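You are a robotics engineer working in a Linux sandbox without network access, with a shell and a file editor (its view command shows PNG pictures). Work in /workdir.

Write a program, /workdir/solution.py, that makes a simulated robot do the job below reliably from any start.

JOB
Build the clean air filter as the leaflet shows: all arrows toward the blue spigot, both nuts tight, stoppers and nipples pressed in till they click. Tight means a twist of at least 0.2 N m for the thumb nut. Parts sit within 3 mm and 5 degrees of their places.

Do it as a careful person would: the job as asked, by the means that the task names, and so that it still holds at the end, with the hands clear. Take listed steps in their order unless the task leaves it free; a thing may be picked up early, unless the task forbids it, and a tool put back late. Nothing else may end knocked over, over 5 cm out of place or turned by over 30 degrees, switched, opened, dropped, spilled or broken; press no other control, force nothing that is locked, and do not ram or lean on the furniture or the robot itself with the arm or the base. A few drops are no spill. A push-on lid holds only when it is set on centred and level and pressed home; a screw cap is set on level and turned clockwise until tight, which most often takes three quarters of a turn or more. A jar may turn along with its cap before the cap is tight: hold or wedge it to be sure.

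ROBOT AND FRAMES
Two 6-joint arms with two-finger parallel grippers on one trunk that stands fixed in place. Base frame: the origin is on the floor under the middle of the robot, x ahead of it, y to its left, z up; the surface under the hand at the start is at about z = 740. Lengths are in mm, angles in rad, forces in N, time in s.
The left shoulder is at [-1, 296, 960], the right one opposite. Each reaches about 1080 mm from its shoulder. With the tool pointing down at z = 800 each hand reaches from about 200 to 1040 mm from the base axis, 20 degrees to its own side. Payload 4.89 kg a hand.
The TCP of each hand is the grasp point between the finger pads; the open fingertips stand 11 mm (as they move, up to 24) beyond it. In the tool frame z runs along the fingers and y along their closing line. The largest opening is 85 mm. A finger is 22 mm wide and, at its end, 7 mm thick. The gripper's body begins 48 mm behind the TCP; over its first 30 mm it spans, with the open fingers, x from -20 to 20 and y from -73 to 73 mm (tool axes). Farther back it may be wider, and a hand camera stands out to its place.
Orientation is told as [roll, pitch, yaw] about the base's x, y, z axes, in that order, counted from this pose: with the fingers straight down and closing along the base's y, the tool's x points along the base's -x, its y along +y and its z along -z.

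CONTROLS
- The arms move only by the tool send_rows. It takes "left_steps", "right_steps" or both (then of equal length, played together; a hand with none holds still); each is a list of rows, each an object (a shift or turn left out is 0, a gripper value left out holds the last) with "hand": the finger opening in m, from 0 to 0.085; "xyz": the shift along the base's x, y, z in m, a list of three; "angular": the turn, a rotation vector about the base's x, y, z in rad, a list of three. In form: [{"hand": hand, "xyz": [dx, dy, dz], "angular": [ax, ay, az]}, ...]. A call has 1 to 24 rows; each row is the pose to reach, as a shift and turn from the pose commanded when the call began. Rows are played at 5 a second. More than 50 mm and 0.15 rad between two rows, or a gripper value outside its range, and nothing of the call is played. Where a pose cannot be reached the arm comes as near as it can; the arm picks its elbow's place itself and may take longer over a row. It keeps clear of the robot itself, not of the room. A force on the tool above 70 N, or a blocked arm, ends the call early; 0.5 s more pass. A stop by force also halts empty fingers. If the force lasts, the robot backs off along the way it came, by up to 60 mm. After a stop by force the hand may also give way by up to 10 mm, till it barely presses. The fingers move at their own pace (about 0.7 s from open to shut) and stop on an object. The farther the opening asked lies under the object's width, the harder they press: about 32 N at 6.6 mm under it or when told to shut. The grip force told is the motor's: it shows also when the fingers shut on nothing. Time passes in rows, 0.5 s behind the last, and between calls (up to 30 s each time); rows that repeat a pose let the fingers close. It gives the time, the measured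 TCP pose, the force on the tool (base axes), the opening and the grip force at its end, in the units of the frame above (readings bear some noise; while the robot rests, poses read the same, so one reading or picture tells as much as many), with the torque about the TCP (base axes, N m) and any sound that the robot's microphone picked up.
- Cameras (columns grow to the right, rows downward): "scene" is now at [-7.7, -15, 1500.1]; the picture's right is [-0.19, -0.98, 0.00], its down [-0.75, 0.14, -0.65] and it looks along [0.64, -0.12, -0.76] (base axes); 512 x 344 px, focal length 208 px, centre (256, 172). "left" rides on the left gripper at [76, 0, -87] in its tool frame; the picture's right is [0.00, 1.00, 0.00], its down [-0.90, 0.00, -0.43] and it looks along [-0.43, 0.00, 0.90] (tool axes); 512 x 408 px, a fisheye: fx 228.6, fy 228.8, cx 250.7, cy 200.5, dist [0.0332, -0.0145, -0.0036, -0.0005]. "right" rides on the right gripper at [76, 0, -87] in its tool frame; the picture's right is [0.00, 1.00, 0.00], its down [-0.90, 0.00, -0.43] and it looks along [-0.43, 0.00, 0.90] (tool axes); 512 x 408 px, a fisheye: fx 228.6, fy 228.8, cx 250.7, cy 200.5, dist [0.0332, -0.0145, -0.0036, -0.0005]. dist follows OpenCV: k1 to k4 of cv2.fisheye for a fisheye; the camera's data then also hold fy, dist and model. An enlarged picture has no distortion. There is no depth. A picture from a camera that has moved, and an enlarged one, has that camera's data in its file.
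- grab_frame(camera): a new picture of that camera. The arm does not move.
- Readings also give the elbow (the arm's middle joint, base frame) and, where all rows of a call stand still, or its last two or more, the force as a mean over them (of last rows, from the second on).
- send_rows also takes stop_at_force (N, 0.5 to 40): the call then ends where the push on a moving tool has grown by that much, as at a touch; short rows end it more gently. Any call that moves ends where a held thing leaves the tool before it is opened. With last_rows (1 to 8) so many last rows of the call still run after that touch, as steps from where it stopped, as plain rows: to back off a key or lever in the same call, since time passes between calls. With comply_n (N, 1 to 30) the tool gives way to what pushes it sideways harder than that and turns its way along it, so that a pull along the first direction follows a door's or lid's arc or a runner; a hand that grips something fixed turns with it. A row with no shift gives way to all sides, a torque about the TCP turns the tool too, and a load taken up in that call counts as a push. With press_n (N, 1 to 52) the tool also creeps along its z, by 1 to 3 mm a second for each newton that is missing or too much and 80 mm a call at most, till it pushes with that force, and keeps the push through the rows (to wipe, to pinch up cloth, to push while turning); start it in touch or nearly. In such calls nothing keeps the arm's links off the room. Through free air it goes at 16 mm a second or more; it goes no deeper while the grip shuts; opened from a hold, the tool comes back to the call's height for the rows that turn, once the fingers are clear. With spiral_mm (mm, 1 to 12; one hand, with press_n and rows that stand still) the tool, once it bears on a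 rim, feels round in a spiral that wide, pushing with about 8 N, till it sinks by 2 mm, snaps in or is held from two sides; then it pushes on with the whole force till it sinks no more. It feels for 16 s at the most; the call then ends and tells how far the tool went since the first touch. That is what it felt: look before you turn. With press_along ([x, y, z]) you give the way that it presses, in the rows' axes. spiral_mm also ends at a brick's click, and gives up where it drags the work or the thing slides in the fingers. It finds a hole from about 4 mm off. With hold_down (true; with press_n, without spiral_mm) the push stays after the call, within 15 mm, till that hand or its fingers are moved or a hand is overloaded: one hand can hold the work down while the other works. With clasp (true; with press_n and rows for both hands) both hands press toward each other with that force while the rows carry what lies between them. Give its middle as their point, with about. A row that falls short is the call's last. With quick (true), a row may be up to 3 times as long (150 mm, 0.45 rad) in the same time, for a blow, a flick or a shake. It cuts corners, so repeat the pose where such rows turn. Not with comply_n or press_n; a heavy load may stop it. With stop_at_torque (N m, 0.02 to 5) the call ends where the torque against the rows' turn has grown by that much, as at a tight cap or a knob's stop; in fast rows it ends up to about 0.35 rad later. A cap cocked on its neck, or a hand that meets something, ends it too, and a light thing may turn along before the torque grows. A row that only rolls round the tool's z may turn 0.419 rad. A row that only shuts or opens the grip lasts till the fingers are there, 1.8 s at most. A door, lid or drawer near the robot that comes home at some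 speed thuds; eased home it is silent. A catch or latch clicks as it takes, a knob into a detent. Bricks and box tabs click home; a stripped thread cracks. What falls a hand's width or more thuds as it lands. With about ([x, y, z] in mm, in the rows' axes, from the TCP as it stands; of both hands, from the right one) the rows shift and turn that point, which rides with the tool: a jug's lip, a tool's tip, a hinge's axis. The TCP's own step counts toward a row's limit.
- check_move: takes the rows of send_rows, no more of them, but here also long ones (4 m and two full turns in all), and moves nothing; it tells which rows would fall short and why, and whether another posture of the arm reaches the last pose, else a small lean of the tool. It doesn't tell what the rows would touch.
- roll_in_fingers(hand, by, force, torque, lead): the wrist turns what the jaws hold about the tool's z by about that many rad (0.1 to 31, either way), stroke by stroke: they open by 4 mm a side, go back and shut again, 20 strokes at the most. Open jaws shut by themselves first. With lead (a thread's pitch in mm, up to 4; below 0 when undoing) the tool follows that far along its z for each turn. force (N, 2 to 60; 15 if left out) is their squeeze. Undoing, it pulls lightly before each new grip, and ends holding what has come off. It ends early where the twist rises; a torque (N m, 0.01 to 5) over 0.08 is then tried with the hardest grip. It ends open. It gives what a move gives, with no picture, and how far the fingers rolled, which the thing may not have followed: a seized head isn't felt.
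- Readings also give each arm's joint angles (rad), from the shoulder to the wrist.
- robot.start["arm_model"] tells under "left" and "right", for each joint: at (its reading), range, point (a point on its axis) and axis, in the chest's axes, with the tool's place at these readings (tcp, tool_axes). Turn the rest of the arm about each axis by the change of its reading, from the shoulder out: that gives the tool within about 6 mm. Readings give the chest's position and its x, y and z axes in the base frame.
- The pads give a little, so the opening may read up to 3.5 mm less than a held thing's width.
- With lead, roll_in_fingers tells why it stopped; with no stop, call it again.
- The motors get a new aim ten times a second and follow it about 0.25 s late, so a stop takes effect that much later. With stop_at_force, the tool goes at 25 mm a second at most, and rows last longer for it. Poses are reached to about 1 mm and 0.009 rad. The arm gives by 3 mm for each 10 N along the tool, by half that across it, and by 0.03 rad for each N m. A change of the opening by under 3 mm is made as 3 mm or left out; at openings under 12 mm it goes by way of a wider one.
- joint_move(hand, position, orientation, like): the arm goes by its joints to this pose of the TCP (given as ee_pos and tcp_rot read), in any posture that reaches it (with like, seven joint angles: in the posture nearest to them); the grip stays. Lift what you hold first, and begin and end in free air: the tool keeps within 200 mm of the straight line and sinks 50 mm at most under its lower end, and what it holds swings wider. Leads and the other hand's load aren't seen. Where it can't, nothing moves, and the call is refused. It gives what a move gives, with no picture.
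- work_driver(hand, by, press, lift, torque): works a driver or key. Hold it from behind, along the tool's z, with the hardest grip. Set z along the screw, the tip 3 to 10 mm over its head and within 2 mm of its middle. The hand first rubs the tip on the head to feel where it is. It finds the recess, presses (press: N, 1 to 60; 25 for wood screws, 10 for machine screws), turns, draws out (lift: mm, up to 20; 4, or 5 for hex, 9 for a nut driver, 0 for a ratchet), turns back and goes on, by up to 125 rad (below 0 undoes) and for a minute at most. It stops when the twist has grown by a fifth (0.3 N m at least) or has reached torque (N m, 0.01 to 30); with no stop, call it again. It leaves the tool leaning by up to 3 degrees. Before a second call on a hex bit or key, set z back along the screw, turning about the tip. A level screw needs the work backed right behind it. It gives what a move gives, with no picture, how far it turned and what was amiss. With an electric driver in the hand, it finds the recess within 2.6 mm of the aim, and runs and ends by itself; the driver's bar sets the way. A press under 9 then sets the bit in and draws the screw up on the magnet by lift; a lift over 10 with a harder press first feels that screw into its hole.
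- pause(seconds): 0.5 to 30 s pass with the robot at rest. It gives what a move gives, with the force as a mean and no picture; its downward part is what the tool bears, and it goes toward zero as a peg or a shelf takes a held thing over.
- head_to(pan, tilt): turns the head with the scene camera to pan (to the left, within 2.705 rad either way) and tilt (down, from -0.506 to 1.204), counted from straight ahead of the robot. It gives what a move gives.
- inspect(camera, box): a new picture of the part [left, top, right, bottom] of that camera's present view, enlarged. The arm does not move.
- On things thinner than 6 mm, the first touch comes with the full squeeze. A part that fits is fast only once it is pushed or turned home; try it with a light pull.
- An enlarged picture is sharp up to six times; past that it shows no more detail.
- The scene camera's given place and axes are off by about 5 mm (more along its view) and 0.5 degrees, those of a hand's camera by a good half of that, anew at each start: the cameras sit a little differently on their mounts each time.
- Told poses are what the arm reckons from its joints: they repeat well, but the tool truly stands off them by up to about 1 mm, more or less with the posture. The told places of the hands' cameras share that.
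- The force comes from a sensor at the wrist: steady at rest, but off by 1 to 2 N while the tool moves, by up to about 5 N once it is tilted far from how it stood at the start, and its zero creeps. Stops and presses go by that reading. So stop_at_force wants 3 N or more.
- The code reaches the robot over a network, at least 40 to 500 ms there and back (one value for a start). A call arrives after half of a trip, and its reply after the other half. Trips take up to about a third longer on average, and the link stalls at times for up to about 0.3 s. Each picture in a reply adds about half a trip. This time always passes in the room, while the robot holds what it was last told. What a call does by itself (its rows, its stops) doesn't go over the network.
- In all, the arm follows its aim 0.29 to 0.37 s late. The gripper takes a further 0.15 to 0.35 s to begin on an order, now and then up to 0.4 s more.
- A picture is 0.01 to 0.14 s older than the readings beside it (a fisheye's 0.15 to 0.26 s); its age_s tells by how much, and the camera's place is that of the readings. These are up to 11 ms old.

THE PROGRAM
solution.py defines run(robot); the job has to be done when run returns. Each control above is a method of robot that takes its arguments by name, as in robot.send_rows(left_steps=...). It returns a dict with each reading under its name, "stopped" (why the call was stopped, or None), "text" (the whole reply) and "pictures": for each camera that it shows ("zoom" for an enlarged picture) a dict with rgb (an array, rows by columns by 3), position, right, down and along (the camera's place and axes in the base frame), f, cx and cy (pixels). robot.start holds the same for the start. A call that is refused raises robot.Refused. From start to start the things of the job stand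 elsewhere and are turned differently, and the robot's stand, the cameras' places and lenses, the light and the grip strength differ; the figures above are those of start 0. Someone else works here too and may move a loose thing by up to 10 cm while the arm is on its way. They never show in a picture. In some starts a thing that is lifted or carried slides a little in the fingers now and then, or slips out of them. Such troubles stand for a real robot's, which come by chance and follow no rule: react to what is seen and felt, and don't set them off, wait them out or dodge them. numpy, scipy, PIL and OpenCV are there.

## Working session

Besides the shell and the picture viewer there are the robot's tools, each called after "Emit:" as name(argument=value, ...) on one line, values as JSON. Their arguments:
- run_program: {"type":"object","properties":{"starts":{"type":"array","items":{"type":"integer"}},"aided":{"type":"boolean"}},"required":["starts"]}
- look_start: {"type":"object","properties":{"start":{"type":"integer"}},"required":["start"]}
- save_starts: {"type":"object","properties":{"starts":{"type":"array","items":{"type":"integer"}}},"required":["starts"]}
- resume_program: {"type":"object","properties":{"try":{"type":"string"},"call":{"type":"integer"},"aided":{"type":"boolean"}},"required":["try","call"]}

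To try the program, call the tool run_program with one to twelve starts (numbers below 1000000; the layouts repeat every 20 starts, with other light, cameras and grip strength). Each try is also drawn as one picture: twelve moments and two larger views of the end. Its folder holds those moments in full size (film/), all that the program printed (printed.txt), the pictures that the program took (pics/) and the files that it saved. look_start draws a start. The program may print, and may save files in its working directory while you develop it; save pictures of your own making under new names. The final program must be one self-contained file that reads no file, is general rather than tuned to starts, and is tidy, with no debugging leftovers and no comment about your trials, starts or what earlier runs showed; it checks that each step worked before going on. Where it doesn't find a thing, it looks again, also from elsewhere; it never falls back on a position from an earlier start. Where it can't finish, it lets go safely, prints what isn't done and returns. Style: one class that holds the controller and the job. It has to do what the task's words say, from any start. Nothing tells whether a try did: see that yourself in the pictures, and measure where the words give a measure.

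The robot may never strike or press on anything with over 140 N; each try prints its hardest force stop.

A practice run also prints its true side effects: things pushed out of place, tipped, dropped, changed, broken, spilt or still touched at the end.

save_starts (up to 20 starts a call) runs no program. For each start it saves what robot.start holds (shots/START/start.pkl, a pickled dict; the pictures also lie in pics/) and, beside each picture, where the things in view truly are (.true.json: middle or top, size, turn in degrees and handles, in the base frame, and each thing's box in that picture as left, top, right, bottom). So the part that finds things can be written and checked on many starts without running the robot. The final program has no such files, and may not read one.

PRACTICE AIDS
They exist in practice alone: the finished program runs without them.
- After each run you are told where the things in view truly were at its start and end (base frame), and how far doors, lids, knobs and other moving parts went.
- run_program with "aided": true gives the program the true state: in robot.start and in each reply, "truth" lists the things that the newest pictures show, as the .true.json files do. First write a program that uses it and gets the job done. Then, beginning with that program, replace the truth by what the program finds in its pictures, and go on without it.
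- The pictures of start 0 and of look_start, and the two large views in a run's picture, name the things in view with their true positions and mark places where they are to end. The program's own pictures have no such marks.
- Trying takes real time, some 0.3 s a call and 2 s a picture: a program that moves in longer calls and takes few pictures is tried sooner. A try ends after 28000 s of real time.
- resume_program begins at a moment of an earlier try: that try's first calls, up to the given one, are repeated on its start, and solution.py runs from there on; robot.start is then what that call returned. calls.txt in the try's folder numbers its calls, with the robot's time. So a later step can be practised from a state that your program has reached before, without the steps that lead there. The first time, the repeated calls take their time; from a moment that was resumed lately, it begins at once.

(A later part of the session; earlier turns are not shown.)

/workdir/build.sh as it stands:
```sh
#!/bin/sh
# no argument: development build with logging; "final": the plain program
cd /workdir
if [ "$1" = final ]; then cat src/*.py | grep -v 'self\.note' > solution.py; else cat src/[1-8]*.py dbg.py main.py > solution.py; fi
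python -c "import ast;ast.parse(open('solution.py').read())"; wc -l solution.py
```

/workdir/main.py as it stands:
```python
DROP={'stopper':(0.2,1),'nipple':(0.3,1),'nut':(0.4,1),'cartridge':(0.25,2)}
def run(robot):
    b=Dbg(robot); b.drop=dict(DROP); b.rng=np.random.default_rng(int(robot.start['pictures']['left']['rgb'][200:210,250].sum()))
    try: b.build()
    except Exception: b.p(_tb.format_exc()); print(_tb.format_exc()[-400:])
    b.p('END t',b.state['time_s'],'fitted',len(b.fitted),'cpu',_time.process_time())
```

View /workdir/v/a.png

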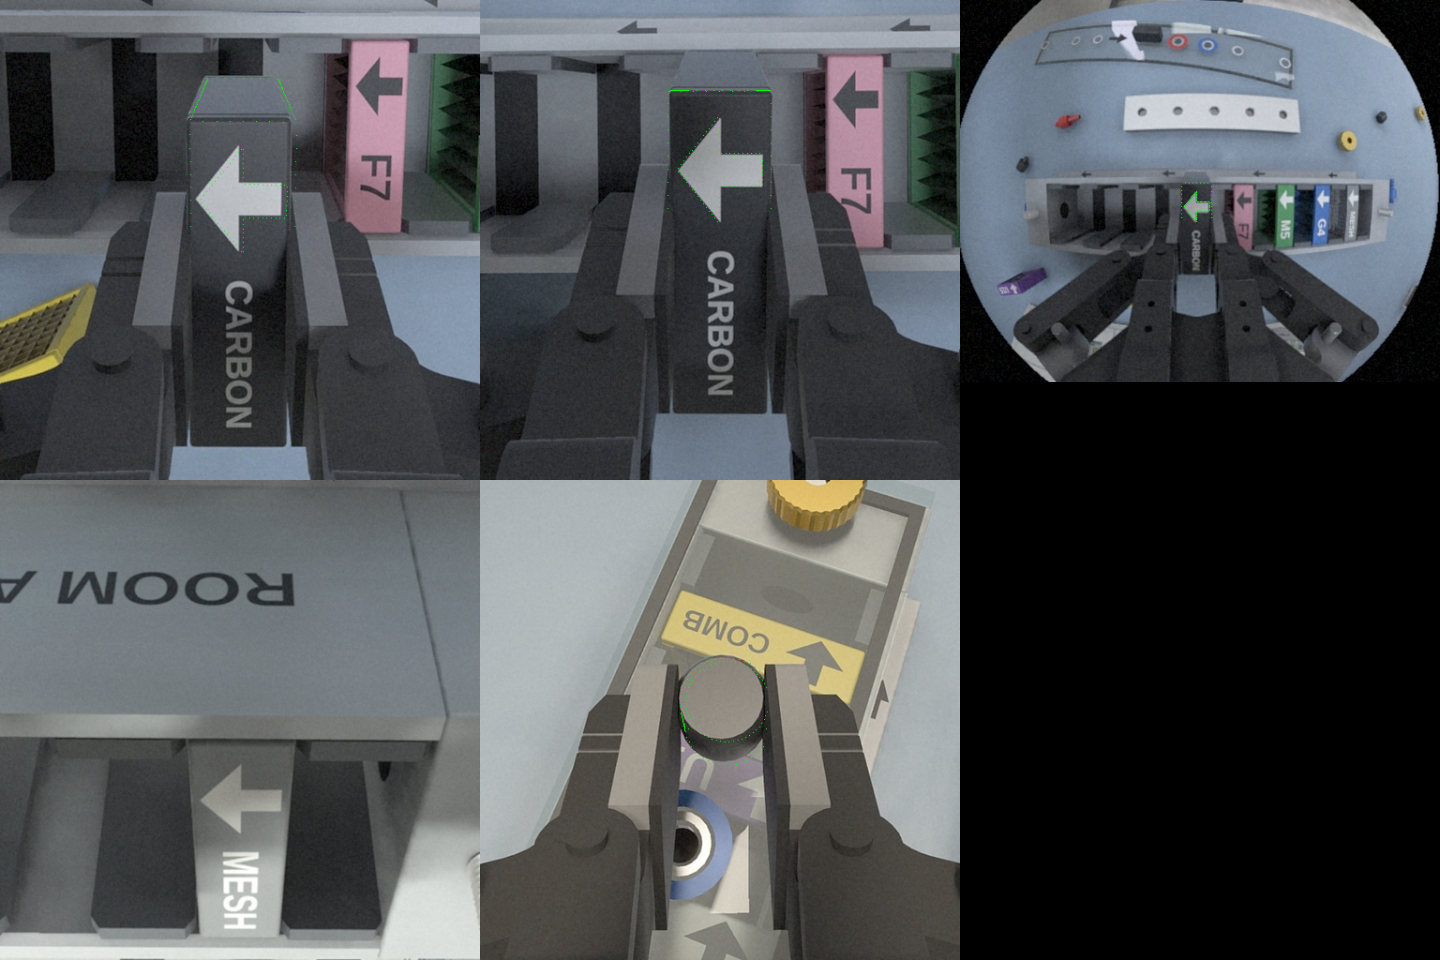

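```bash
cd /workdir && head -20 t5.py | cut -c1-200; (timeout 500 python t41.py 0 40 2>&1 | tail -4) & (timeout 500 python t39.py 0 cartridge 019 2>&1 | cut -c1-200 | head -14); wait
```

```text
from dev import *
import sys
TAB={0:(750,-135),1:(752,-78),2:(750,-129),3:(700,-80),4:(801,-82),5:(752,-130),6:(750,-80),7:(748,-76),8:(802,-132),9:(751,-185),10:(708,-79),11:(652,-180),12:(653,-178),13:(651,-176),14:(751,-76),15
LF={0:(122,48,-2),1:(94,-99,3),2:(105,-52,2),3:(111,48,-7),5:(95,73,2),7:(94,86,2),8:(100,43,-6),9:(92,-8,-5),10:(110,43,0),12:(132,-18,0),13:(102,-81,6),15:(114,39,-2),16:(106,55,-6),19:(107,18,-1)}
NAME={'housing cover':'cover','blanking stopper':'stopper'}
def mkscene(things,part,act):
    boxes=boxes_of(things); tab=[t for t in things if t.kind=='table'][0].pose
    room=boxes_of(t for t in things if t.kind in('table','leaflet'))+placed_boxes(tab,[(-350,350,-500,500,0,108)])
    return Thing(boxes=boxes,room=room,active=act,failed=[],spots=free_spots(tab,boxes,part[:3,3]))
def lean(T): return np.degrees(np.arccos(min(1,-T[2,2])))
def pdesc(pl,pose): 
    a,b=pose@pl.grasp.pose,pl.target@pl.grasp.pose
    return f"{'' if pl.seated else 'R'}w{pl.grasp.width:.0f}{pl.hand[0]}{lean(a):.0f}>{lean(b):.0f}{'' if lean(b)<10 else 'hi' if b[2,0]>0 else 'lo'}/{pl.cost:.0f}"
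if __name__=='__main__':
  for s in map(int,sys.argv[1:]):
    tab=shift(*TAB[s],740); lf=LF.get(s,(125,0,0))
    things=[Thing(kind='table',pose=tab),Thing(kind='leaflet',pose=tab@shift(lf[0],lf[1],4)@turn(Z,lf[2])@turn(Y,29)),Thing(kind='block',pose=tab@shift(-157,0,16)@turn(Z,90))]
    if s==12: things[-1].pose=shift(494,-201,756)@turn(Z,-86.3)
    loose=[]; nip=['red nipple','blue nipple']
    for t in truth(s):
36 7 cartridge far Hx 700 v 93 gap 18 ang 1 Rw60l0>0/4 0s
37 3 nut far Hx 654 v 62 gap 4 ang 0 Rw26r30>30hi/7 4s
38 4 stopper near Hx 750 v 67 gap 7 ang 41 Rw21l22>22lo/9 7s
39 19 nipple near Hx 700 v 57 gap 3 ang 9 Rw37l30>30lo/11 4s
019t801 57 mesh g was NOW 41s
019t801 65 mesh g was NOW 37s
019t806 30 mesh g was NOW 40s
019t806 80 mesh g was f0.79@621,47,756 e0.71@621,47,756 NOW 0.79@621,47,757 0.79@621,47,757 44s
019t808 48 medium was f0.85@681,-322,770 e0.81@681,-324,769 NOW 0.85@682,-323,770 39s
019t810 78 medium was f0.75@561,-75,773 e0.00@561,-75,773 f0.77@557,-55,781 e0.00@557,-55,781 f0.69@559,-104,775 e0.00@559,-104,775 NOW 0.75@562,-75,774 0.70@560,-102,776 0.78@557,-56,782 42s
019t810 98 medium was NOW 37s
019t815 64 coarse was NOW 34s
019t815 80 coarse was f0.85@624,-262,767 e0.83@624,-262,767 NOW 0.85@625,-263,768 25s
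019t818 36 medium was NOW 32s
```

```bash
cd /workdir && (timeout 560 python t5.py 0 1 2 3 4 5 6 7 8 9 > v/t5a.txt 2>&1 & timeout 560 python t5.py 10 11 12 13 14 15 16 17 18 19 > v/t5b.txt 2>&1; wait); cat v/t5a.txt v/t5b.txt | grep -c NONE; wc -l v/t5?.txt; head -1 main.py; ./build.sh
```

```text
0
  10 v/t5a.txt
  10 v/t5b.txt
  20 total
DROP={'stopper':(0.2,1),'nipple':(0.3,1),'nut':(0.4,1),'cartridge':(0.25,2)}
1923 solution.py
```

Emit:
run_program(starts=[902,903,905,907,909,910,911,913,914,915,917,919], aided=true)

```text
start 902: the program ran to its end; ended at 1669 s after 579 calls; force stops 0; side effects: none; picture: runs/020_start902/film.png
truly, at the start (base frame, mm): filter housing middle [700.0, -130.0, 783.0], turned -90.0 degrees; mesh guard middle [577.0, -301.0, 770.0], turned 120.0 degrees; coarse cartridge middle [704.0, 171.0, 770.0], turned -32.0 degrees; medium cartridge middle [498.0, -551.0, 770.0], turned 64.0 degrees; fine cartridge middle [858.0, 191.0, 770.0], turned 133.0 degrees; carbon cartridge middle [565.0, -422.0, 770.0], turned -108.0 degrees; absolute cartridge middle [504.0, 208.0, 770.0], turned -120.0 degrees; safety cartridge middle [714.0, -535.0, 770.0], turned 119.0 degrees; flow straightener middle [801.0, 6.0, 770.0], turned 169.0 degrees; housing cover middle [448.0, -222.0, 755.0], turned -87.0 degrees; blanking stopper middle [523.0, -44.0, 748.0], turned 149.0 degrees; blanking stopper middle [653.0, 124.0, 748.0], turned 4.0 degrees; pressure nipple middle [509.0, 46.0, 748.0], turned -135.0 degrees; pressure nipple middle [611.0, 85.0, 748.0], turned -84.0 degrees; blanking stopper middle [797.0, -239.0, 748.0], turned -135.0 degrees; thumb nut middle [565.0, 126.0, 747.0], turned 65.0 degrees
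truly, at the end (base frame, mm): filter housing middle [699.0, -130.0, 783.0], turned -90.0 degrees; mesh guard middle [700.0, 4.0, 778.0], turned -90.0 degrees; coarse cartridge middle [700.0, -35.0, 778.0], turned -90.0 degrees; medium cartridge middle [700.0, -73.0, 778.0], turned -90.0 degrees; fine cartridge middle [699.0, -111.0, 778.0], turned -90.0 degrees; carbon cartridge middle [700.0, -149.0, 778.0], turned -90.0 degrees; absolute cartridge middle [699.0, -187.0, 778.0], turned -90.0 degrees; safety cartridge middle [699.0, -225.0, 778.0], turned -90.0 degrees; flow straightener middle [699.0, -263.0, 778.0], turned -90.0 degrees; housing cover middle [699.0, -130.0, 824.0], turned -90.0 degrees; blanking stopper middle [699.0, -54.0, 820.0], turned -170.0 degrees; blanking stopper middle [699.0, -16.0, 820.0], turned 130.0 degrees; pressure nipple middle [699.0, -168.0, 828.0], turned -84.0 degrees; pressure nipple middle [699.0, -206.0, 828.0], turned -108.0 degrees; blanking stopper middle [698.0, -244.0, 820.0], turned -40.0 degrees; thumb nut middle [700.0, 47.0, 824.0], turned 117.0 degrees
safety cartridge: the held thing left the tool (injected)
flow straightener: the held thing left the tool (injected)
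stopper: the fingers did not close on it
The filter is built.

start 903: the program ran to its end; ended at 2638 s after 857 calls; force stops 0; side effects: fb red on the floor; picture: runs/020_start903/film.png
truly, at the start (base frame, mm): filter housing middle [654.0, -76.0, 783.0], turned -90.0 degrees; mesh guard middle [555.0, -484.0, 770.0], turned 52.0 degrees; coarse cartridge middle [571.0, 341.0, 770.0], turned -109.0 degrees; medium cartridge middle [507.0, -316.0, 770.0], turned -142.0 degrees; fine cartridge middle [753.0, -64.0, 770.0], turned -165.0 degrees; carbon cartridge middle [394.0, -308.0, 770.0], turned -70.0 degrees; absolute cartridge middle [571.0, 197.0, 770.0], turned 178.0 degrees; safety cartridge middle [678.0, -411.0, 770.0], turned 167.0 degrees; flow straightener middle [689.0, 252.0, 770.0], turned -2.0 degrees; housing cover middle [420.0, -71.0, 755.0], turned -94.0 degrees; blanking stopper middle [753.0, 167.0, 748.0], turned 11.0 degrees; blanking stopper middle [530.0, -217.0, 748.0], turned 139.0 degrees; pressure nipple middle [545.0, 109.0, 748.0], turned 172.0 degrees; pressure nipple middle [736.0, 107.0, 748.0], turned -172.0 degrees; blanking stopper middle [799.0, -356.0, 748.0], turned -60.0 degrees; thumb nut middle [750.0, 348.0, 747.0], turned -55.0 degrees
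truly, at the end (base frame, mm): filter housing middle [654.0, -76.0, 783.0], turned -91.0 degrees; mesh guard middle [655.0, 57.0, 778.0], turned -91.0 degrees; coarse cartridge middle [654.0, 20.0, 778.0], turned -91.0 degrees; medium cartridge middle [654.0, -19.0, 778.0], turned -91.0 degrees; fine cartridge middle [654.0, -56.0, 778.0], turned -91.0 degrees; carbon cartridge middle [653.0, -94.0, 778.0], turned -91.0 degrees; absolute cartridge middle [653.0, -132.0, 778.0], turned -90.0 degrees; safety cartridge middle [653.0, -170.0, 778.0], turned -91.0 degrees; flow straightener middle [653.0, -209.0, 778.0], turned -91.0 degrees; housing cover middle [654.0, -76.0, 824.0], turned -91.0 degrees; blanking stopper middle [655.0, 38.0, 820.0], turned 147.0 degrees; pressure nipple middle [229.0, 339.0, 8.0], turned -80.0 degrees; pressure nipple middle [736.0, 107.0, 748.0], turned -172.0 degrees; thumb nut middle [652.0, -253.0, 824.0], turned 178.0 degrees; thumb nut middle [655.0, 101.0, 824.0], turned 34.0 degrees
carbon cartridge: the held thing left the tool (injected)
thumb nut: it is no longer where it was
thumb nut: the held thing left the tool (injected)
thumb nut: the fingers did not close on it
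stopper: the held thing left the tool (injected)
red nipple: the held thing left the tool (injected)
the red nipple was not found
Not done: red nipple, blue nipple

start 905: the program ran to its end; ended at 1789 s after 621 calls; force stops 0; side effects: none; picture: runs/020_start905/film.png
truly, at the start (base frame, mm): filter housing middle [707.0, -141.0, 783.0], turned -92.0 degrees; mesh guard middle [824.0, -525.0, 770.0], turned -164.0 degrees; coarse cartridge middle [611.0, 232.0, 770.0], turned -135.0 degrees; medium cartridge middle [683.0, -494.0, 770.0], turned 85.0 degrees; fine cartridge middle [526.0, 149.0, 770.0], turned 101.0 degrees; carbon cartridge middle [556.0, -351.0, 770.0], turned -101.0 degrees; absolute cartridge middle [586.0, 90.0, 770.0], turned 167.0 degrees; safety cartridge middle [591.0, -280.0, 770.0], turned 126.0 degrees; flow straightener middle [721.0, 300.0, 770.0], turned 133.0 degrees; housing cover middle [500.0, -130.0, 755.0], turned -90.0 degrees; blanking stopper middle [806.0, -315.0, 748.0], turned -52.0 degrees; blanking stopper middle [528.0, -408.0, 748.0], turned 112.0 degrees; pressure nipple middle [718.0, -410.0, 748.0], turned 64.0 degrees; pressure nipple middle [476.0, 107.0, 748.0], turned -42.0 degrees; blanking stopper middle [659.0, -392.0, 748.0], turned 174.0 degrees; thumb nut middle [429.0, 18.0, 747.0], turned -10.0 degrees
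truly, at the end (base frame, mm): filter housing middle [707.0, -141.0, 783.0], turned -92.0 degrees; mesh guard middle [713.0, -8.0, 778.0], turned -92.0 degrees; coarse cartridge middle [710.0, -46.0, 778.0], turned -92.0 degrees; medium cartridge middle [709.0, -85.0, 778.0], turned -93.0 degrees; fine cartridge middle [708.0, -122.0, 778.0], turned -93.0 degrees; carbon cartridge middle [706.0, -160.0, 778.0], turned -92.0 degrees; absolute cartridge middle [704.0, -198.0, 778.0], turned -92.0 degrees; safety cartridge middle [703.0, -236.0, 778.0], turned -92.0 degrees; flow straightener middle [701.0, -274.0, 778.0], turned -93.0 degrees; housing cover middle [707.0, -142.0, 824.0], turned -92.0 degrees; blanking stopper middle [712.0, -28.0, 820.0], turned 150.0 degrees; blanking stopper middle [702.0, -256.0, 820.0], turned 175.0 degrees; pressure nipple middle [705.0, -180.0, 828.0], turned 61.0 degrees; pressure nipple middle [704.0, -218.0, 828.0], turned -91.0 degrees; blanking stopper middle [710.0, -66.0, 820.0], turned -84.0 degrees; thumb nut middle [714.0, 36.0, 824.0], turned -121.0 degrees
mesh guard: the held thing left the tool (injected)
mesh guard: the held thing left the tool (injected)
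stopper: the held thing left the tool (injected)
stopper: it is no longer where it was
red nipple: the held thing left the tool (injected)
The filter is built.

start 907: the program ran to its end; ended at 2147 s after 565 calls; force stops 0; side effects: none; picture: runs/020_start907/film.png
truly, at the start (base frame, mm): filter housing middle [700.0, -80.0, 783.0], turned -90.0 degrees; mesh guard middle [522.0, -398.0, 770.0], turned 81.0 degrees; coarse cartridge middle [545.0, 326.0, 770.0], turned -153.0 degrees; medium cartridge middle [838.0, -321.0, 770.0], turned 97.0 degrees; fine cartridge middle [587.0, 242.0, 770.0], turned -13.0 degrees; carbon cartridge middle [786.0, -201.0, 770.0], turned 79.0 degrees; absolute cartridge middle [504.0, 256.0, 770.0], turned -36.0 degrees; safety cartridge middle [679.0, -400.0, 770.0], turned 75.0 degrees; flow straightener middle [557.0, 121.0, 770.0], turned -107.0 degrees; housing cover middle [461.0, -90.0, 755.0], turned -90.0 degrees; blanking stopper middle [530.0, -132.0, 748.0], turned -91.0 degrees; blanking stopper middle [541.0, 72.0, 748.0], turned -18.0 degrees; pressure nipple middle [633.0, -30.0, 748.0], turned -73.0 degrees; pressure nipple middle [652.0, 240.0, 748.0], turned 156.0 degrees; blanking stopper middle [582.0, -519.0, 748.0], turned -136.0 degrees; thumb nut middle [805.0, 159.0, 747.0], turned -173.0 degrees
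truly, at the end (base frame, mm): filter housing middle [700.0, -80.0, 783.0], turned -90.0 degrees; mesh guard middle [700.0, 53.0, 778.0], turned -90.0 degrees; coarse cartridge middle [700.0, 15.0, 778.0], turned -90.0 degrees; medium cartridge middle [700.0, -23.0, 778.0], turned -90.0 degrees; fine cartridge middle [700.0, -61.0, 778.0], turned -90.0 degrees; carbon cartridge middle [700.0, -151.0, 817.0], turned -95.0 degrees; absolute cartridge middle [504.0, 256.0, 770.0], turned -36.0 degrees; safety cartridge middle [679.0, -400.0, 770.0], turned 75.0 degrees; flow straightener middle [557.0, 121.0, 770.0], turned -107.0 degrees; housing cover middle [461.0, -90.0, 755.0], turned -90.0 degrees; blanking stopper middle [530.0, -132.0, 748.0], turned -91.0 degrees; blanking stopper middle [541.0, 72.0, 748.0], turned -18.0 degrees; pressure nipple middle [633.0, -30.0, 748.0], turned -73.0 degrees; pressure nipple middle [652.0, 240.0, 748.0], turned 156.0 degrees; thumb nut middle [805.0, 159.0, 747.0], turned -173.0 degrees; thumb nut middle [607.0, -279.0, 747.0], turned 50.0 degrees
coarse cartridge: the held thing left the tool (injected)
carbon cartridge: the held thing left the tool (injected)
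carbon cartridge: stopped in row 16 (right hand): the held thing left the tool; the commanded pose is now the measured one
the carbon cartridge was not found
Not done: carbon cartridge, absolute cartridge, safety cartridge, flow straightener, cover, thumb nut, thumb nut, stopper, stopper, stopper, red nipple, blue nipple

start 909: the program ran to its end; ended at 1556 s after 534 calls; force stops 0; side effects: none; picture: runs/020_start909/film.png
truly, at the start (base frame, mm): filter housing middle [696.0, -197.0, 783.0], turned -84.0 degrees; mesh guard middle [735.0, -457.0, 770.0], turned 2.0 degrees; coarse cartridge middle [794.0, -34.0, 770.0], turned -179.0 degrees; medium cartridge middle [592.0, -620.0, 770.0], turned 77.0 degrees; fine cartridge middle [587.0, 56.0, 770.0], turned -47.0 degrees; carbon cartridge middle [661.0, -460.0, 770.0], turned 35.0 degrees; absolute cartridge middle [647.0, 71.0, 770.0], turned 174.0 degrees; safety cartridge middle [573.0, -495.0, 770.0], turned 103.0 degrees; flow straightener middle [620.0, 189.0, 770.0], turned 108.0 degrees; housing cover middle [500.0, -180.0, 755.0], turned -90.0 degrees; blanking stopper middle [435.0, -184.0, 748.0], turned 146.0 degrees; blanking stopper middle [534.0, -448.0, 748.0], turned -21.0 degrees; pressure nipple middle [591.0, -418.0, 748.0], turned 56.0 degrees; pressure nipple middle [573.0, -22.0, 748.0], turned 159.0 degrees; blanking stopper middle [794.0, -456.0, 748.0], turned 89.0 degrees; thumb nut middle [724.0, 79.0, 747.0], turned 131.0 degrees
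truly, at the end (base frame, mm): filter housing middle [696.0, -196.0, 783.0], turned -84.0 degrees; mesh guard middle [683.0, -64.0, 778.0], turned -84.0 degrees; coarse cartridge middle [687.0, -102.0, 778.0], turned -84.0 degrees; medium cartridge middle [690.0, -140.0, 778.0], turned -84.0 degrees; fine cartridge middle [694.0, -177.0, 778.0], turned -84.0 degrees; carbon cartridge middle [698.0, -215.0, 778.0], turned -84.0 degrees; absolute cartridge middle [701.0, -253.0, 778.0], turned -84.0 degrees; safety cartridge middle [705.0, -291.0, 778.0], turned -84.0 degrees; flow straightener middle [709.0, -329.0, 778.0], turned -85.0 degrees; housing cover middle [696.0, -196.0, 824.0], turned -84.0 degrees; blanking stopper middle [435.0, -184.0, 748.0], turned 146.0 degrees; blanking stopper middle [534.0, -448.0, 748.0], turned -21.0 degrees; pressure nipple middle [591.0, -418.0, 748.0], turned 56.0 degrees; pressure nipple middle [573.0, -22.0, 748.0], turned 159.0 degrees; blanking stopper middle [794.0, -456.0, 748.0], turned 89.0 degrees; thumb nut middle [678.0, -20.0, 824.0], turned -155.0 degrees
thumb nut: the held thing left the tool (injected)
the thumb nut was not found
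Not done: thumb nut, stopper, stopper, stopper, red nipple, blue nipple

start 910: the program ran to its end; ended at 1665 s after 602 calls; force stops 0; side effects: none; picture: runs/020_start910/film.png
truly, at the start (base frame, mm): filter housing middle [639.0, -86.0, 783.0], turned -92.0 degrees; mesh guard middle [440.0, -417.0, 770.0], turned 51.0 degrees; coarse cartridge middle [690.0, 208.0, 770.0], turned -124.0 degrees; medium cartridge middle [809.0, -345.0, 770.0], turned 107.0 degrees; fine cartridge middle [549.0, 183.0, 770.0], turned -65.0 degrees; carbon cartridge middle [768.0, -267.0, 770.0], turned 174.0 degrees; absolute cartridge middle [735.0, 5.0, 770.0], turned -117.0 degrees; safety cartridge middle [633.0, -473.0, 770.0], turned -175.0 degrees; flow straightener middle [454.0, 180.0, 770.0], turned 115.0 degrees; housing cover middle [430.0, -119.0, 755.0], turned 98.0 degrees; blanking stopper middle [476.0, 311.0, 748.0], turned 164.0 degrees; blanking stopper middle [533.0, -261.0, 748.0], turned -42.0 degrees; pressure nipple middle [428.0, 116.0, 748.0], turned 66.0 degrees; pressure nipple middle [733.0, 78.0, 748.0], turned -147.0 degrees; blanking stopper middle [630.0, -343.0, 748.0], turned -21.0 degrees; thumb nut middle [761.0, -151.0, 747.0], turned 78.0 degrees
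truly, at the end (base frame, mm): filter housing middle [639.0, -87.0, 783.0], turned -92.0 degrees; mesh guard middle [643.0, 47.0, 778.0], turned -92.0 degrees; coarse cartridge middle [642.0, 9.0, 778.0], turned -92.0 degrees; medium cartridge middle [641.0, -29.0, 778.0], turned -92.0 degrees; fine cartridge middle [639.0, -67.0, 778.0], turned -92.0 degrees; carbon cartridge middle [638.0, -105.0, 778.0], turned -92.0 degrees; absolute cartridge middle [637.0, -144.0, 778.0], turned -92.0 degrees; safety cartridge middle [636.0, -182.0, 778.0], turned -92.0 degrees; flow straightener middle [635.0, -219.0, 778.0], turned -92.0 degrees; housing cover middle [639.0, -87.0, 824.0], turned -92.0 degrees; blanking stopper middle [636.0, -201.0, 820.0], turned -53.0 degrees; blanking stopper middle [643.0, 27.0, 820.0], turned 24.0 degrees; pressure nipple middle [638.0, -125.0, 828.0], turned -93.0 degrees; pressure nipple middle [637.0, -163.0, 828.0], turned -128.0 degrees; blanking stopper middle [642.0, -11.0, 820.0], turned 139.0 degrees; thumb nut middle [644.0, 90.0, 824.0], turned -17.0 degrees
absolute cartridge: the held thing left the tool (injected)
thumb nut: the held thing left the tool (injected)
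stopper: stopped in row 16 (right hand): the held thing left the tool; the commanded pose is now the measured one
stopper: the fingers did not close on it
stopper: the held thing left the tool (injected)
The filter is built.

start 911: the program ran to its end; ended at 1637 s after 596 calls; force stops 0; side effects: none; picture: runs/020_start911/film.png
truly, at the start (base frame, mm): filter housing middle [600.0, -180.0, 783.0], turned -90.0 degrees; mesh guard middle [695.0, -474.0, 770.0], turned -143.0 degrees; coarse cartridge middle [591.0, 84.0, 770.0], turned -88.0 degrees; medium cartridge middle [472.0, -472.0, 770.0], turned -178.0 degrees; fine cartridge middle [468.0, 234.0, 770.0], turned -9.0 degrees; carbon cartridge middle [767.0, -616.0, 770.0], turned 136.0 degrees; absolute cartridge middle [783.0, 151.0, 770.0], turned 123.0 degrees; safety cartridge middle [490.0, -394.0, 770.0], turned -126.0 degrees; flow straightener middle [416.0, 146.0, 770.0], turned -139.0 degrees; housing cover middle [392.0, -186.0, 755.0], turned -91.0 degrees; blanking stopper middle [684.0, -225.0, 748.0], turned 132.0 degrees; blanking stopper middle [325.0, -53.0, 748.0], turned 33.0 degrees; pressure nipple middle [684.0, -140.0, 748.0], turned -88.0 degrees; pressure nipple middle [581.0, 165.0, 748.0], turned 157.0 degrees; blanking stopper middle [616.0, -503.0, 748.0], turned -156.0 degrees; thumb nut middle [450.0, 70.0, 747.0], turned 18.0 degrees
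truly, at the end (base frame, mm): filter housing middle [599.0, -180.0, 783.0], turned -90.0 degrees; mesh guard middle [599.0, -47.0, 778.0], turned -90.0 degrees; coarse cartridge middle [600.0, -85.0, 778.0], turned -90.0 degrees; medium cartridge middle [599.0, -123.0, 778.0], turned -90.0 degrees; fine cartridge middle [600.0, -161.0, 778.0], turned -90.0 degrees; carbon cartridge middle [600.0, -199.0, 778.0], turned -90.0 degrees; absolute cartridge middle [599.0, -237.0, 778.0], turned -90.0 degrees; safety cartridge middle [600.0, -275.0, 778.0], turned -90.0 degrees; flow straightener middle [599.0, -313.0, 778.0], turned -90.0 degrees; housing cover middle [599.0, -181.0, 824.0], turned -90.0 degrees; blanking stopper middle [599.0, -295.0, 820.0], turned 157.0 degrees; blanking stopper middle [599.0, -67.0, 820.0], turned 132.0 degrees; pressure nipple middle [599.0, -219.0, 828.0], turned -120.0 degrees; pressure nipple middle [599.0, -257.0, 828.0], turned -109.0 degrees; blanking stopper middle [599.0, -105.0, 820.0], turned -92.0 degrees; thumb nut middle [600.0, -357.0, 824.0], turned -133.0 degrees
thumb nut: the held thing left the tool (injected)
stopper: the held thing left the tool (injected)
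stopper: it is no longer where it was
stopper: the fingers did not close on it
red nipple: the held thing left the tool (injected)
The filter is built.

start 913: the program ran to its end; ended at 1475 s after 536 calls; force stops 0; side effects: none; picture: runs/020_start913/film.png
truly, at the start (base frame, mm): filter housing middle [608.0, -176.0, 783.0], turned -88.0 degrees; mesh guard middle [623.0, -583.0, 770.0], turned -72.0 degrees; coarse cartridge middle [688.0, 84.0, 770.0], turned 51.0 degrees; medium cartridge middle [669.0, -471.0, 770.0], turned 31.0 degrees; fine cartridge middle [512.0, 129.0, 770.0], turned 82.0 degrees; carbon cartridge middle [361.0, -448.0, 770.0], turned 1.0 degrees; absolute cartridge middle [500.0, 15.0, 770.0], turned -49.0 degrees; safety cartridge middle [510.0, -545.0, 770.0], turned -128.0 degrees; flow straightener middle [580.0, 117.0, 770.0], turned -16.0 degrees; housing cover middle [394.0, -202.0, 755.0], turned -88.0 degrees; blanking stopper middle [458.0, -433.0, 748.0], turned -175.0 degrees; blanking stopper middle [434.0, 55.0, 748.0], turned 0.0 degrees; pressure nipple middle [367.0, 61.0, 748.0], turned -85.0 degrees; pressure nipple middle [538.0, 233.0, 748.0], turned 10.0 degrees; blanking stopper middle [488.0, -320.0, 748.0], turned 12.0 degrees; thumb nut middle [697.0, -69.0, 747.0], turned 53.0 degrees
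truly, at the end (base frame, mm): filter housing middle [608.0, -176.0, 783.0], turned -88.0 degrees; mesh guard middle [602.0, -43.0, 778.0], turned -88.0 degrees; coarse cartridge middle [604.0, -81.0, 778.0], turned -88.0 degrees; medium cartridge middle [606.0, -118.0, 778.0], turned -88.0 degrees; fine cartridge middle [607.0, -157.0, 778.0], turned -87.0 degrees; carbon cartridge middle [608.0, -194.0, 778.0], turned -88.0 degrees; absolute cartridge middle [610.0, -233.0, 778.0], turned -88.0 degrees; safety cartridge middle [612.0, -271.0, 778.0], turned -88.0 degrees; flow straightener middle [613.0, -308.0, 778.0], turned -88.0 degrees; housing cover middle [608.0, -176.0, 824.0], turned -87.0 degrees; blanking stopper middle [613.0, -290.0, 820.0], turned 111.0 degrees; blanking stopper middle [603.0, -62.0, 820.0], turned 132.0 degrees; pressure nipple middle [610.0, -214.0, 828.0], turned -107.0 degrees; pressure nipple middle [611.0, -252.0, 828.0], turned -123.0 degrees; blanking stopper middle [604.0, -100.0, 820.0], turned 71.0 degrees; thumb nut middle [600.0, 1.0, 824.0], turned 118.0 degrees
absolute cartridge: the held thing left the tool (injected)
thumb nut: the held thing left the tool (injected)
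The filter is built.

start 914: the program ran to its end; ended at 1496 s after 500 calls; force stops 0; side effects: none; picture: runs/020_start914/film.png
truly, at the start (base frame, mm): filter housing middle [700.0, -80.0, 783.0], turned -90.0 degrees; mesh guard middle [612.0, -315.0, 770.0], turned -46.0 degrees; coarse cartridge middle [556.0, 185.0, 770.0], turned 74.0 degrees; medium cartridge middle [797.0, -294.0, 770.0], turned -174.0 degrees; fine cartridge middle [513.0, 233.0, 770.0], turned -88.0 degrees; carbon cartridge middle [832.0, -529.0, 770.0], turned 31.0 degrees; absolute cartridge middle [606.0, 295.0, 770.0], turned 122.0 degrees; safety cartridge middle [669.0, -391.0, 770.0], turned -139.0 degrees; flow straightener middle [614.0, 230.0, 770.0], turned 92.0 degrees; housing cover middle [500.0, -80.0, 755.0], turned -90.0 degrees; blanking stopper middle [433.0, -225.0, 748.0], turned -24.0 degrees; blanking stopper middle [741.0, 191.0, 748.0], turned 148.0 degrees; pressure nipple middle [465.0, -376.0, 748.0], turned 90.0 degrees; pressure nipple middle [525.0, -315.0, 748.0], turned 18.0 degrees; blanking stopper middle [821.0, -140.0, 748.0], turned -117.0 degrees; thumb nut middle [572.0, 124.0, 747.0], turned 179.0 degrees
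truly, at the end (base frame, mm): filter housing middle [699.0, -80.0, 783.0], turned -90.0 degrees; mesh guard middle [699.0, 53.0, 778.0], turned -90.0 degrees; coarse cartridge middle [699.0, 15.0, 778.0], turned -90.0 degrees; medium cartridge middle [699.0, -24.0, 778.0], turned -90.0 degrees; fine cartridge middle [699.0, -61.0, 778.0], turned -90.0 degrees; carbon cartridge middle [700.0, -99.0, 778.0], turned -90.0 degrees; absolute cartridge middle [700.0, -137.0, 778.0], turned -89.0 degrees; safety cartridge middle [700.0, -175.0, 778.0], turned -90.0 degrees; flow straightener middle [700.0, -214.0, 778.0], turned -90.0 degrees; housing cover middle [699.0, -80.0, 824.0], turned -90.0 degrees; blanking stopper middle [700.0, -194.0, 820.0], turned 52.0 degrees; blanking stopper middle [698.0, 33.0, 820.0], turned 45.0 degrees; pressure nipple middle [700.0, -118.0, 828.0], turned -123.0 degrees; pressure nipple middle [700.0, -156.0, 828.0], turned -109.0 degrees; blanking stopper middle [699.0, -5.0, 820.0], turned -141.0 degrees; thumb nut middle [699.0, 97.0, 824.0], turned -118.0 degrees
carbon cartridge: the held thing left the tool (injected)
safety cartridge: the held thing left the tool (injected)
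red nipple: the held thing left the tool (injected)
The filter is built.

start 915: the program ran to its end; ended at 1972 s after 654 calls; force stops 0; side effects: none; picture: runs/020_start915/film.png
truly, at the start (base frame, mm): filter housing middle [750.0, -80.0, 783.0], turned -90.0 degrees; mesh guard middle [858.0, -232.0, 770.0], turned 177.0 degrees; coarse cartridge middle [752.0, 386.0, 770.0], turned 62.0 degrees; medium cartridge middle [608.0, -306.0, 770.0], turned -68.0 degrees; fine cartridge middle [788.0, 280.0, 770.0], turned -3.0 degrees; carbon cartridge middle [850.0, -138.0, 770.0], turned 66.0 degrees; absolute cartridge middle [629.0, 64.0, 770.0], turned -71.0 degrees; safety cartridge middle [843.0, -391.0, 770.0], turned -106.0 degrees; flow straightener middle [662.0, 184.0, 770.0], turned 0.0 degrees; housing cover middle [540.0, -62.0, 755.0], turned -90.0 degrees; blanking stopper middle [629.0, -254.0, 748.0], turned 103.0 degrees; blanking stopper middle [677.0, -221.0, 748.0], turned -105.0 degrees; pressure nipple middle [836.0, -41.0, 748.0], turned 137.0 degrees; pressure nipple middle [521.0, 187.0, 748.0], turned 161.0 degrees; thumb nut middle [563.0, 266.0, 747.0], turned -43.0 degrees; thumb nut middle [526.0, -344.0, 747.0], turned 99.0 degrees
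truly, at the end (base frame, mm): filter housing middle [750.0, -80.0, 783.0], turned -90.0 degrees; mesh guard middle [749.0, 54.0, 778.0], turned -90.0 degrees; coarse cartridge middle [750.0, 15.0, 778.0], turned -91.0 degrees; medium cartridge middle [749.0, -23.0, 778.0], turned -90.0 degrees; fine cartridge middle [749.0, -61.0, 778.0], turned -90.0 degrees; carbon cartridge middle [749.0, -99.0, 778.0], turned -90.0 degrees; absolute cartridge middle [749.0, -137.0, 778.0], turned -90.0 degrees; safety cartridge middle [749.0, -175.0, 778.0], turned -90.0 degrees; flow straightener middle [749.0, -213.0, 778.0], turned -90.0 degrees; housing cover middle [749.0, -79.0, 824.0], turned -90.0 degrees; blanking stopper middle [749.0, -3.0, 820.0], turned -146.0 degrees; blanking stopper middle [750.0, -193.0, 820.0], turned 120.0 degrees; pressure nipple middle [749.0, -117.0, 828.0], turned -102.0 degrees; pressure nipple middle [750.0, -155.0, 828.0], turned -91.0 degrees; blanking stopper middle [749.0, 35.0, 820.0], turned 36.0 degrees; thumb nut middle [749.0, 97.0, 824.0], turned 111.0 degrees
coarse cartridge: the held thing left the tool (injected)
carbon cartridge: the held thing left the tool (injected)
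thumb nut: the held thing left the tool (injected)
thumb nut: the fingers did not close on it
red nipple: the held thing left the tool (injected)
The filter is built.

start 917: the program ran to its end; ended at 2498 s after 751 calls; force stops 0; side effects: none; picture: runs/020_start917/film.png
truly, at the start (base frame, mm): filter housing middle [737.0, -102.0, 783.0], turned -78.0 degrees; mesh guard middle [596.0, -370.0, 770.0], turned -171.0 degrees; coarse cartridge middle [821.0, 241.0, 770.0], turned -52.0 degrees; medium cartridge middle [811.0, -504.0, 770.0], turned 2.0 degrees; fine cartridge middle [697.0, 158.0, 770.0], turned -98.0 degrees; carbon cartridge middle [489.0, -566.0, 770.0], turned -160.0 degrees; absolute cartridge middle [524.0, 259.0, 770.0], turned 132.0 degrees; safety cartridge middle [563.0, -479.0, 770.0], turned 88.0 degrees; flow straightener middle [649.0, 244.0, 770.0], turned -95.0 degrees; housing cover middle [486.0, -135.0, 755.0], turned -78.0 degrees; blanking stopper middle [476.0, 96.0, 748.0], turned -47.0 degrees; blanking stopper middle [587.0, 57.0, 748.0], turned 7.0 degrees; pressure nipple middle [534.0, -374.0, 748.0], turned -68.0 degrees; pressure nipple middle [531.0, 98.0, 748.0], turned 106.0 degrees; blanking stopper middle [677.0, -389.0, 748.0], turned -172.0 degrees; thumb nut middle [565.0, 175.0, 747.0], turned -125.0 degrees
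truly, at the end (base frame, mm): filter housing middle [737.0, -102.0, 783.0], turned -78.0 degrees; mesh guard middle [709.0, 28.0, 778.0], turned -77.0 degrees; coarse cartridge middle [792.0, 22.0, 748.0], turned 158.0 degrees; medium cartridge middle [811.0, -504.0, 770.0], turned 2.0 degrees; fine cartridge middle [697.0, 158.0, 770.0], turned -98.0 degrees; carbon cartridge middle [489.0, -566.0, 770.0], turned -160.0 degrees; absolute cartridge middle [524.0, 259.0, 770.0], turned 132.0 degrees; safety cartridge middle [563.0, -479.0, 770.0], turned 88.0 degrees; flow straightener middle [649.0, 244.0, 770.0], turned -95.0 degrees; housing cover middle [486.0, -135.0, 755.0], turned -78.0 degrees; blanking stopper middle [476.0, 96.0, 748.0], turned -47.0 degrees; blanking stopper middle [587.0, 57.0, 748.0], turned 7.0 degrees; pressure nipple middle [531.0, 98.0, 748.0], turned 106.0 degrees; thumb nut middle [565.0, 175.0, 747.0], turned -125.0 degrees; thumb nut middle [517.0, -432.0, 747.0], turned -48.0 degrees
coarse cartridge: the held thing left the tool (injected)
coarse cartridge: another part was taken for it
coarse cartridge: it is no longer where it was
coarse cartridge: another part was taken for it
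coarse cartridge: the fingers did not close on it
coarse cartridge: the fingers did not close on it
coarse cartridge: the fingers did not close on it
gave up on the coarse cartridge
Not done: coarse cartridge, medium cartridge, fine cartridge, carbon cartridge, absolute cartridge, safety cartridge, flow straightener, cover, thumb nut, thumb nut, stopper, stopper, stopper, red nipple, blue nipple

start 919: the program ran to its end; ended at 2205 s after 778 calls; force stops 0; side effects: none; picture: runs/020_start919/film.png
truly, at the start (base frame, mm): filter housing middle [700.0, -80.0, 783.0], turned -90.0 degrees; mesh guard middle [429.0, -154.0, 770.0], turned 19.0 degrees; coarse cartridge middle [742.0, 337.0, 770.0], turned 66.0 degrees; medium cartridge middle [841.0, -462.0, 770.0], turned 156.0 degrees; fine cartridge middle [651.0, 257.0, 770.0], turned 77.0 degrees; carbon cartridge middle [563.0, -470.0, 770.0], turned 125.0 degrees; absolute cartridge middle [574.0, 311.0, 770.0], turned -132.0 degrees; safety cartridge middle [467.0, -432.0, 770.0], turned -90.0 degrees; flow straightener middle [534.0, 236.0, 770.0], turned -6.0 degrees; housing cover middle [504.0, -163.0, 755.0], turned 90.0 degrees; blanking stopper middle [825.0, -186.0, 748.0], turned -1.0 degrees; blanking stopper middle [802.0, -226.0, 748.0], turned 116.0 degrees; pressure nipple middle [600.0, -329.0, 748.0], turned 85.0 degrees; pressure nipple middle [791.0, -107.0, 748.0], turned -100.0 degrees; blanking stopper middle [612.0, 65.0, 748.0], turned 88.0 degrees; thumb nut middle [546.0, 156.0, 747.0], turned 64.0 degrees
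truly, at the end (base frame, mm): filter housing middle [700.0, -80.0, 783.0], turned -90.0 degrees; mesh guard middle [699.0, 53.0, 778.0], turned -90.0 degrees; coarse cartridge middle [699.0, 15.0, 778.0], turned -90.0 degrees; medium cartridge middle [699.0, -23.0, 778.0], turned -90.0 degrees; fine cartridge middle [700.0, -61.0, 778.0], turned -90.0 degrees; carbon cartridge middle [700.0, -99.0, 778.0], turned -90.0 degrees; absolute cartridge middle [699.0, -137.0, 778.0], turned -90.0 degrees; safety cartridge middle [699.0, -175.0, 778.0], turned -90.0 degrees; flow straightener middle [699.0, -213.0, 778.0], turned -90.0 degrees; housing cover middle [700.0, -80.0, 824.0], turned -90.0 degrees; blanking stopper middle [700.0, -194.0, 820.0], turned 64.0 degrees; pressure nipple middle [700.0, -118.0, 828.0], turned -102.0 degrees; pressure nipple middle [700.0, -156.0, 828.0], turned 11.0 degrees; blanking stopper middle [699.0, 34.0, 820.0], turned 110.0 degrees; thumb nut middle [699.0, 97.0, 824.0], turned 120.0 degrees; thumb nut middle [700.0, -257.0, 824.0], turned 107.0 degrees
medium cartridge: it is not seen in its place
carbon cartridge: stopped in row 24 (right hand): the held thing left the tool; the commanded pose is now the measured one
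flow straightener: the held thing left the tool (injected)
flow straightener: the held thing left the tool (injected)
stopper: the held thing left the tool (injected)
red nipple: the held thing left the tool (injected)
The filter is built.
```

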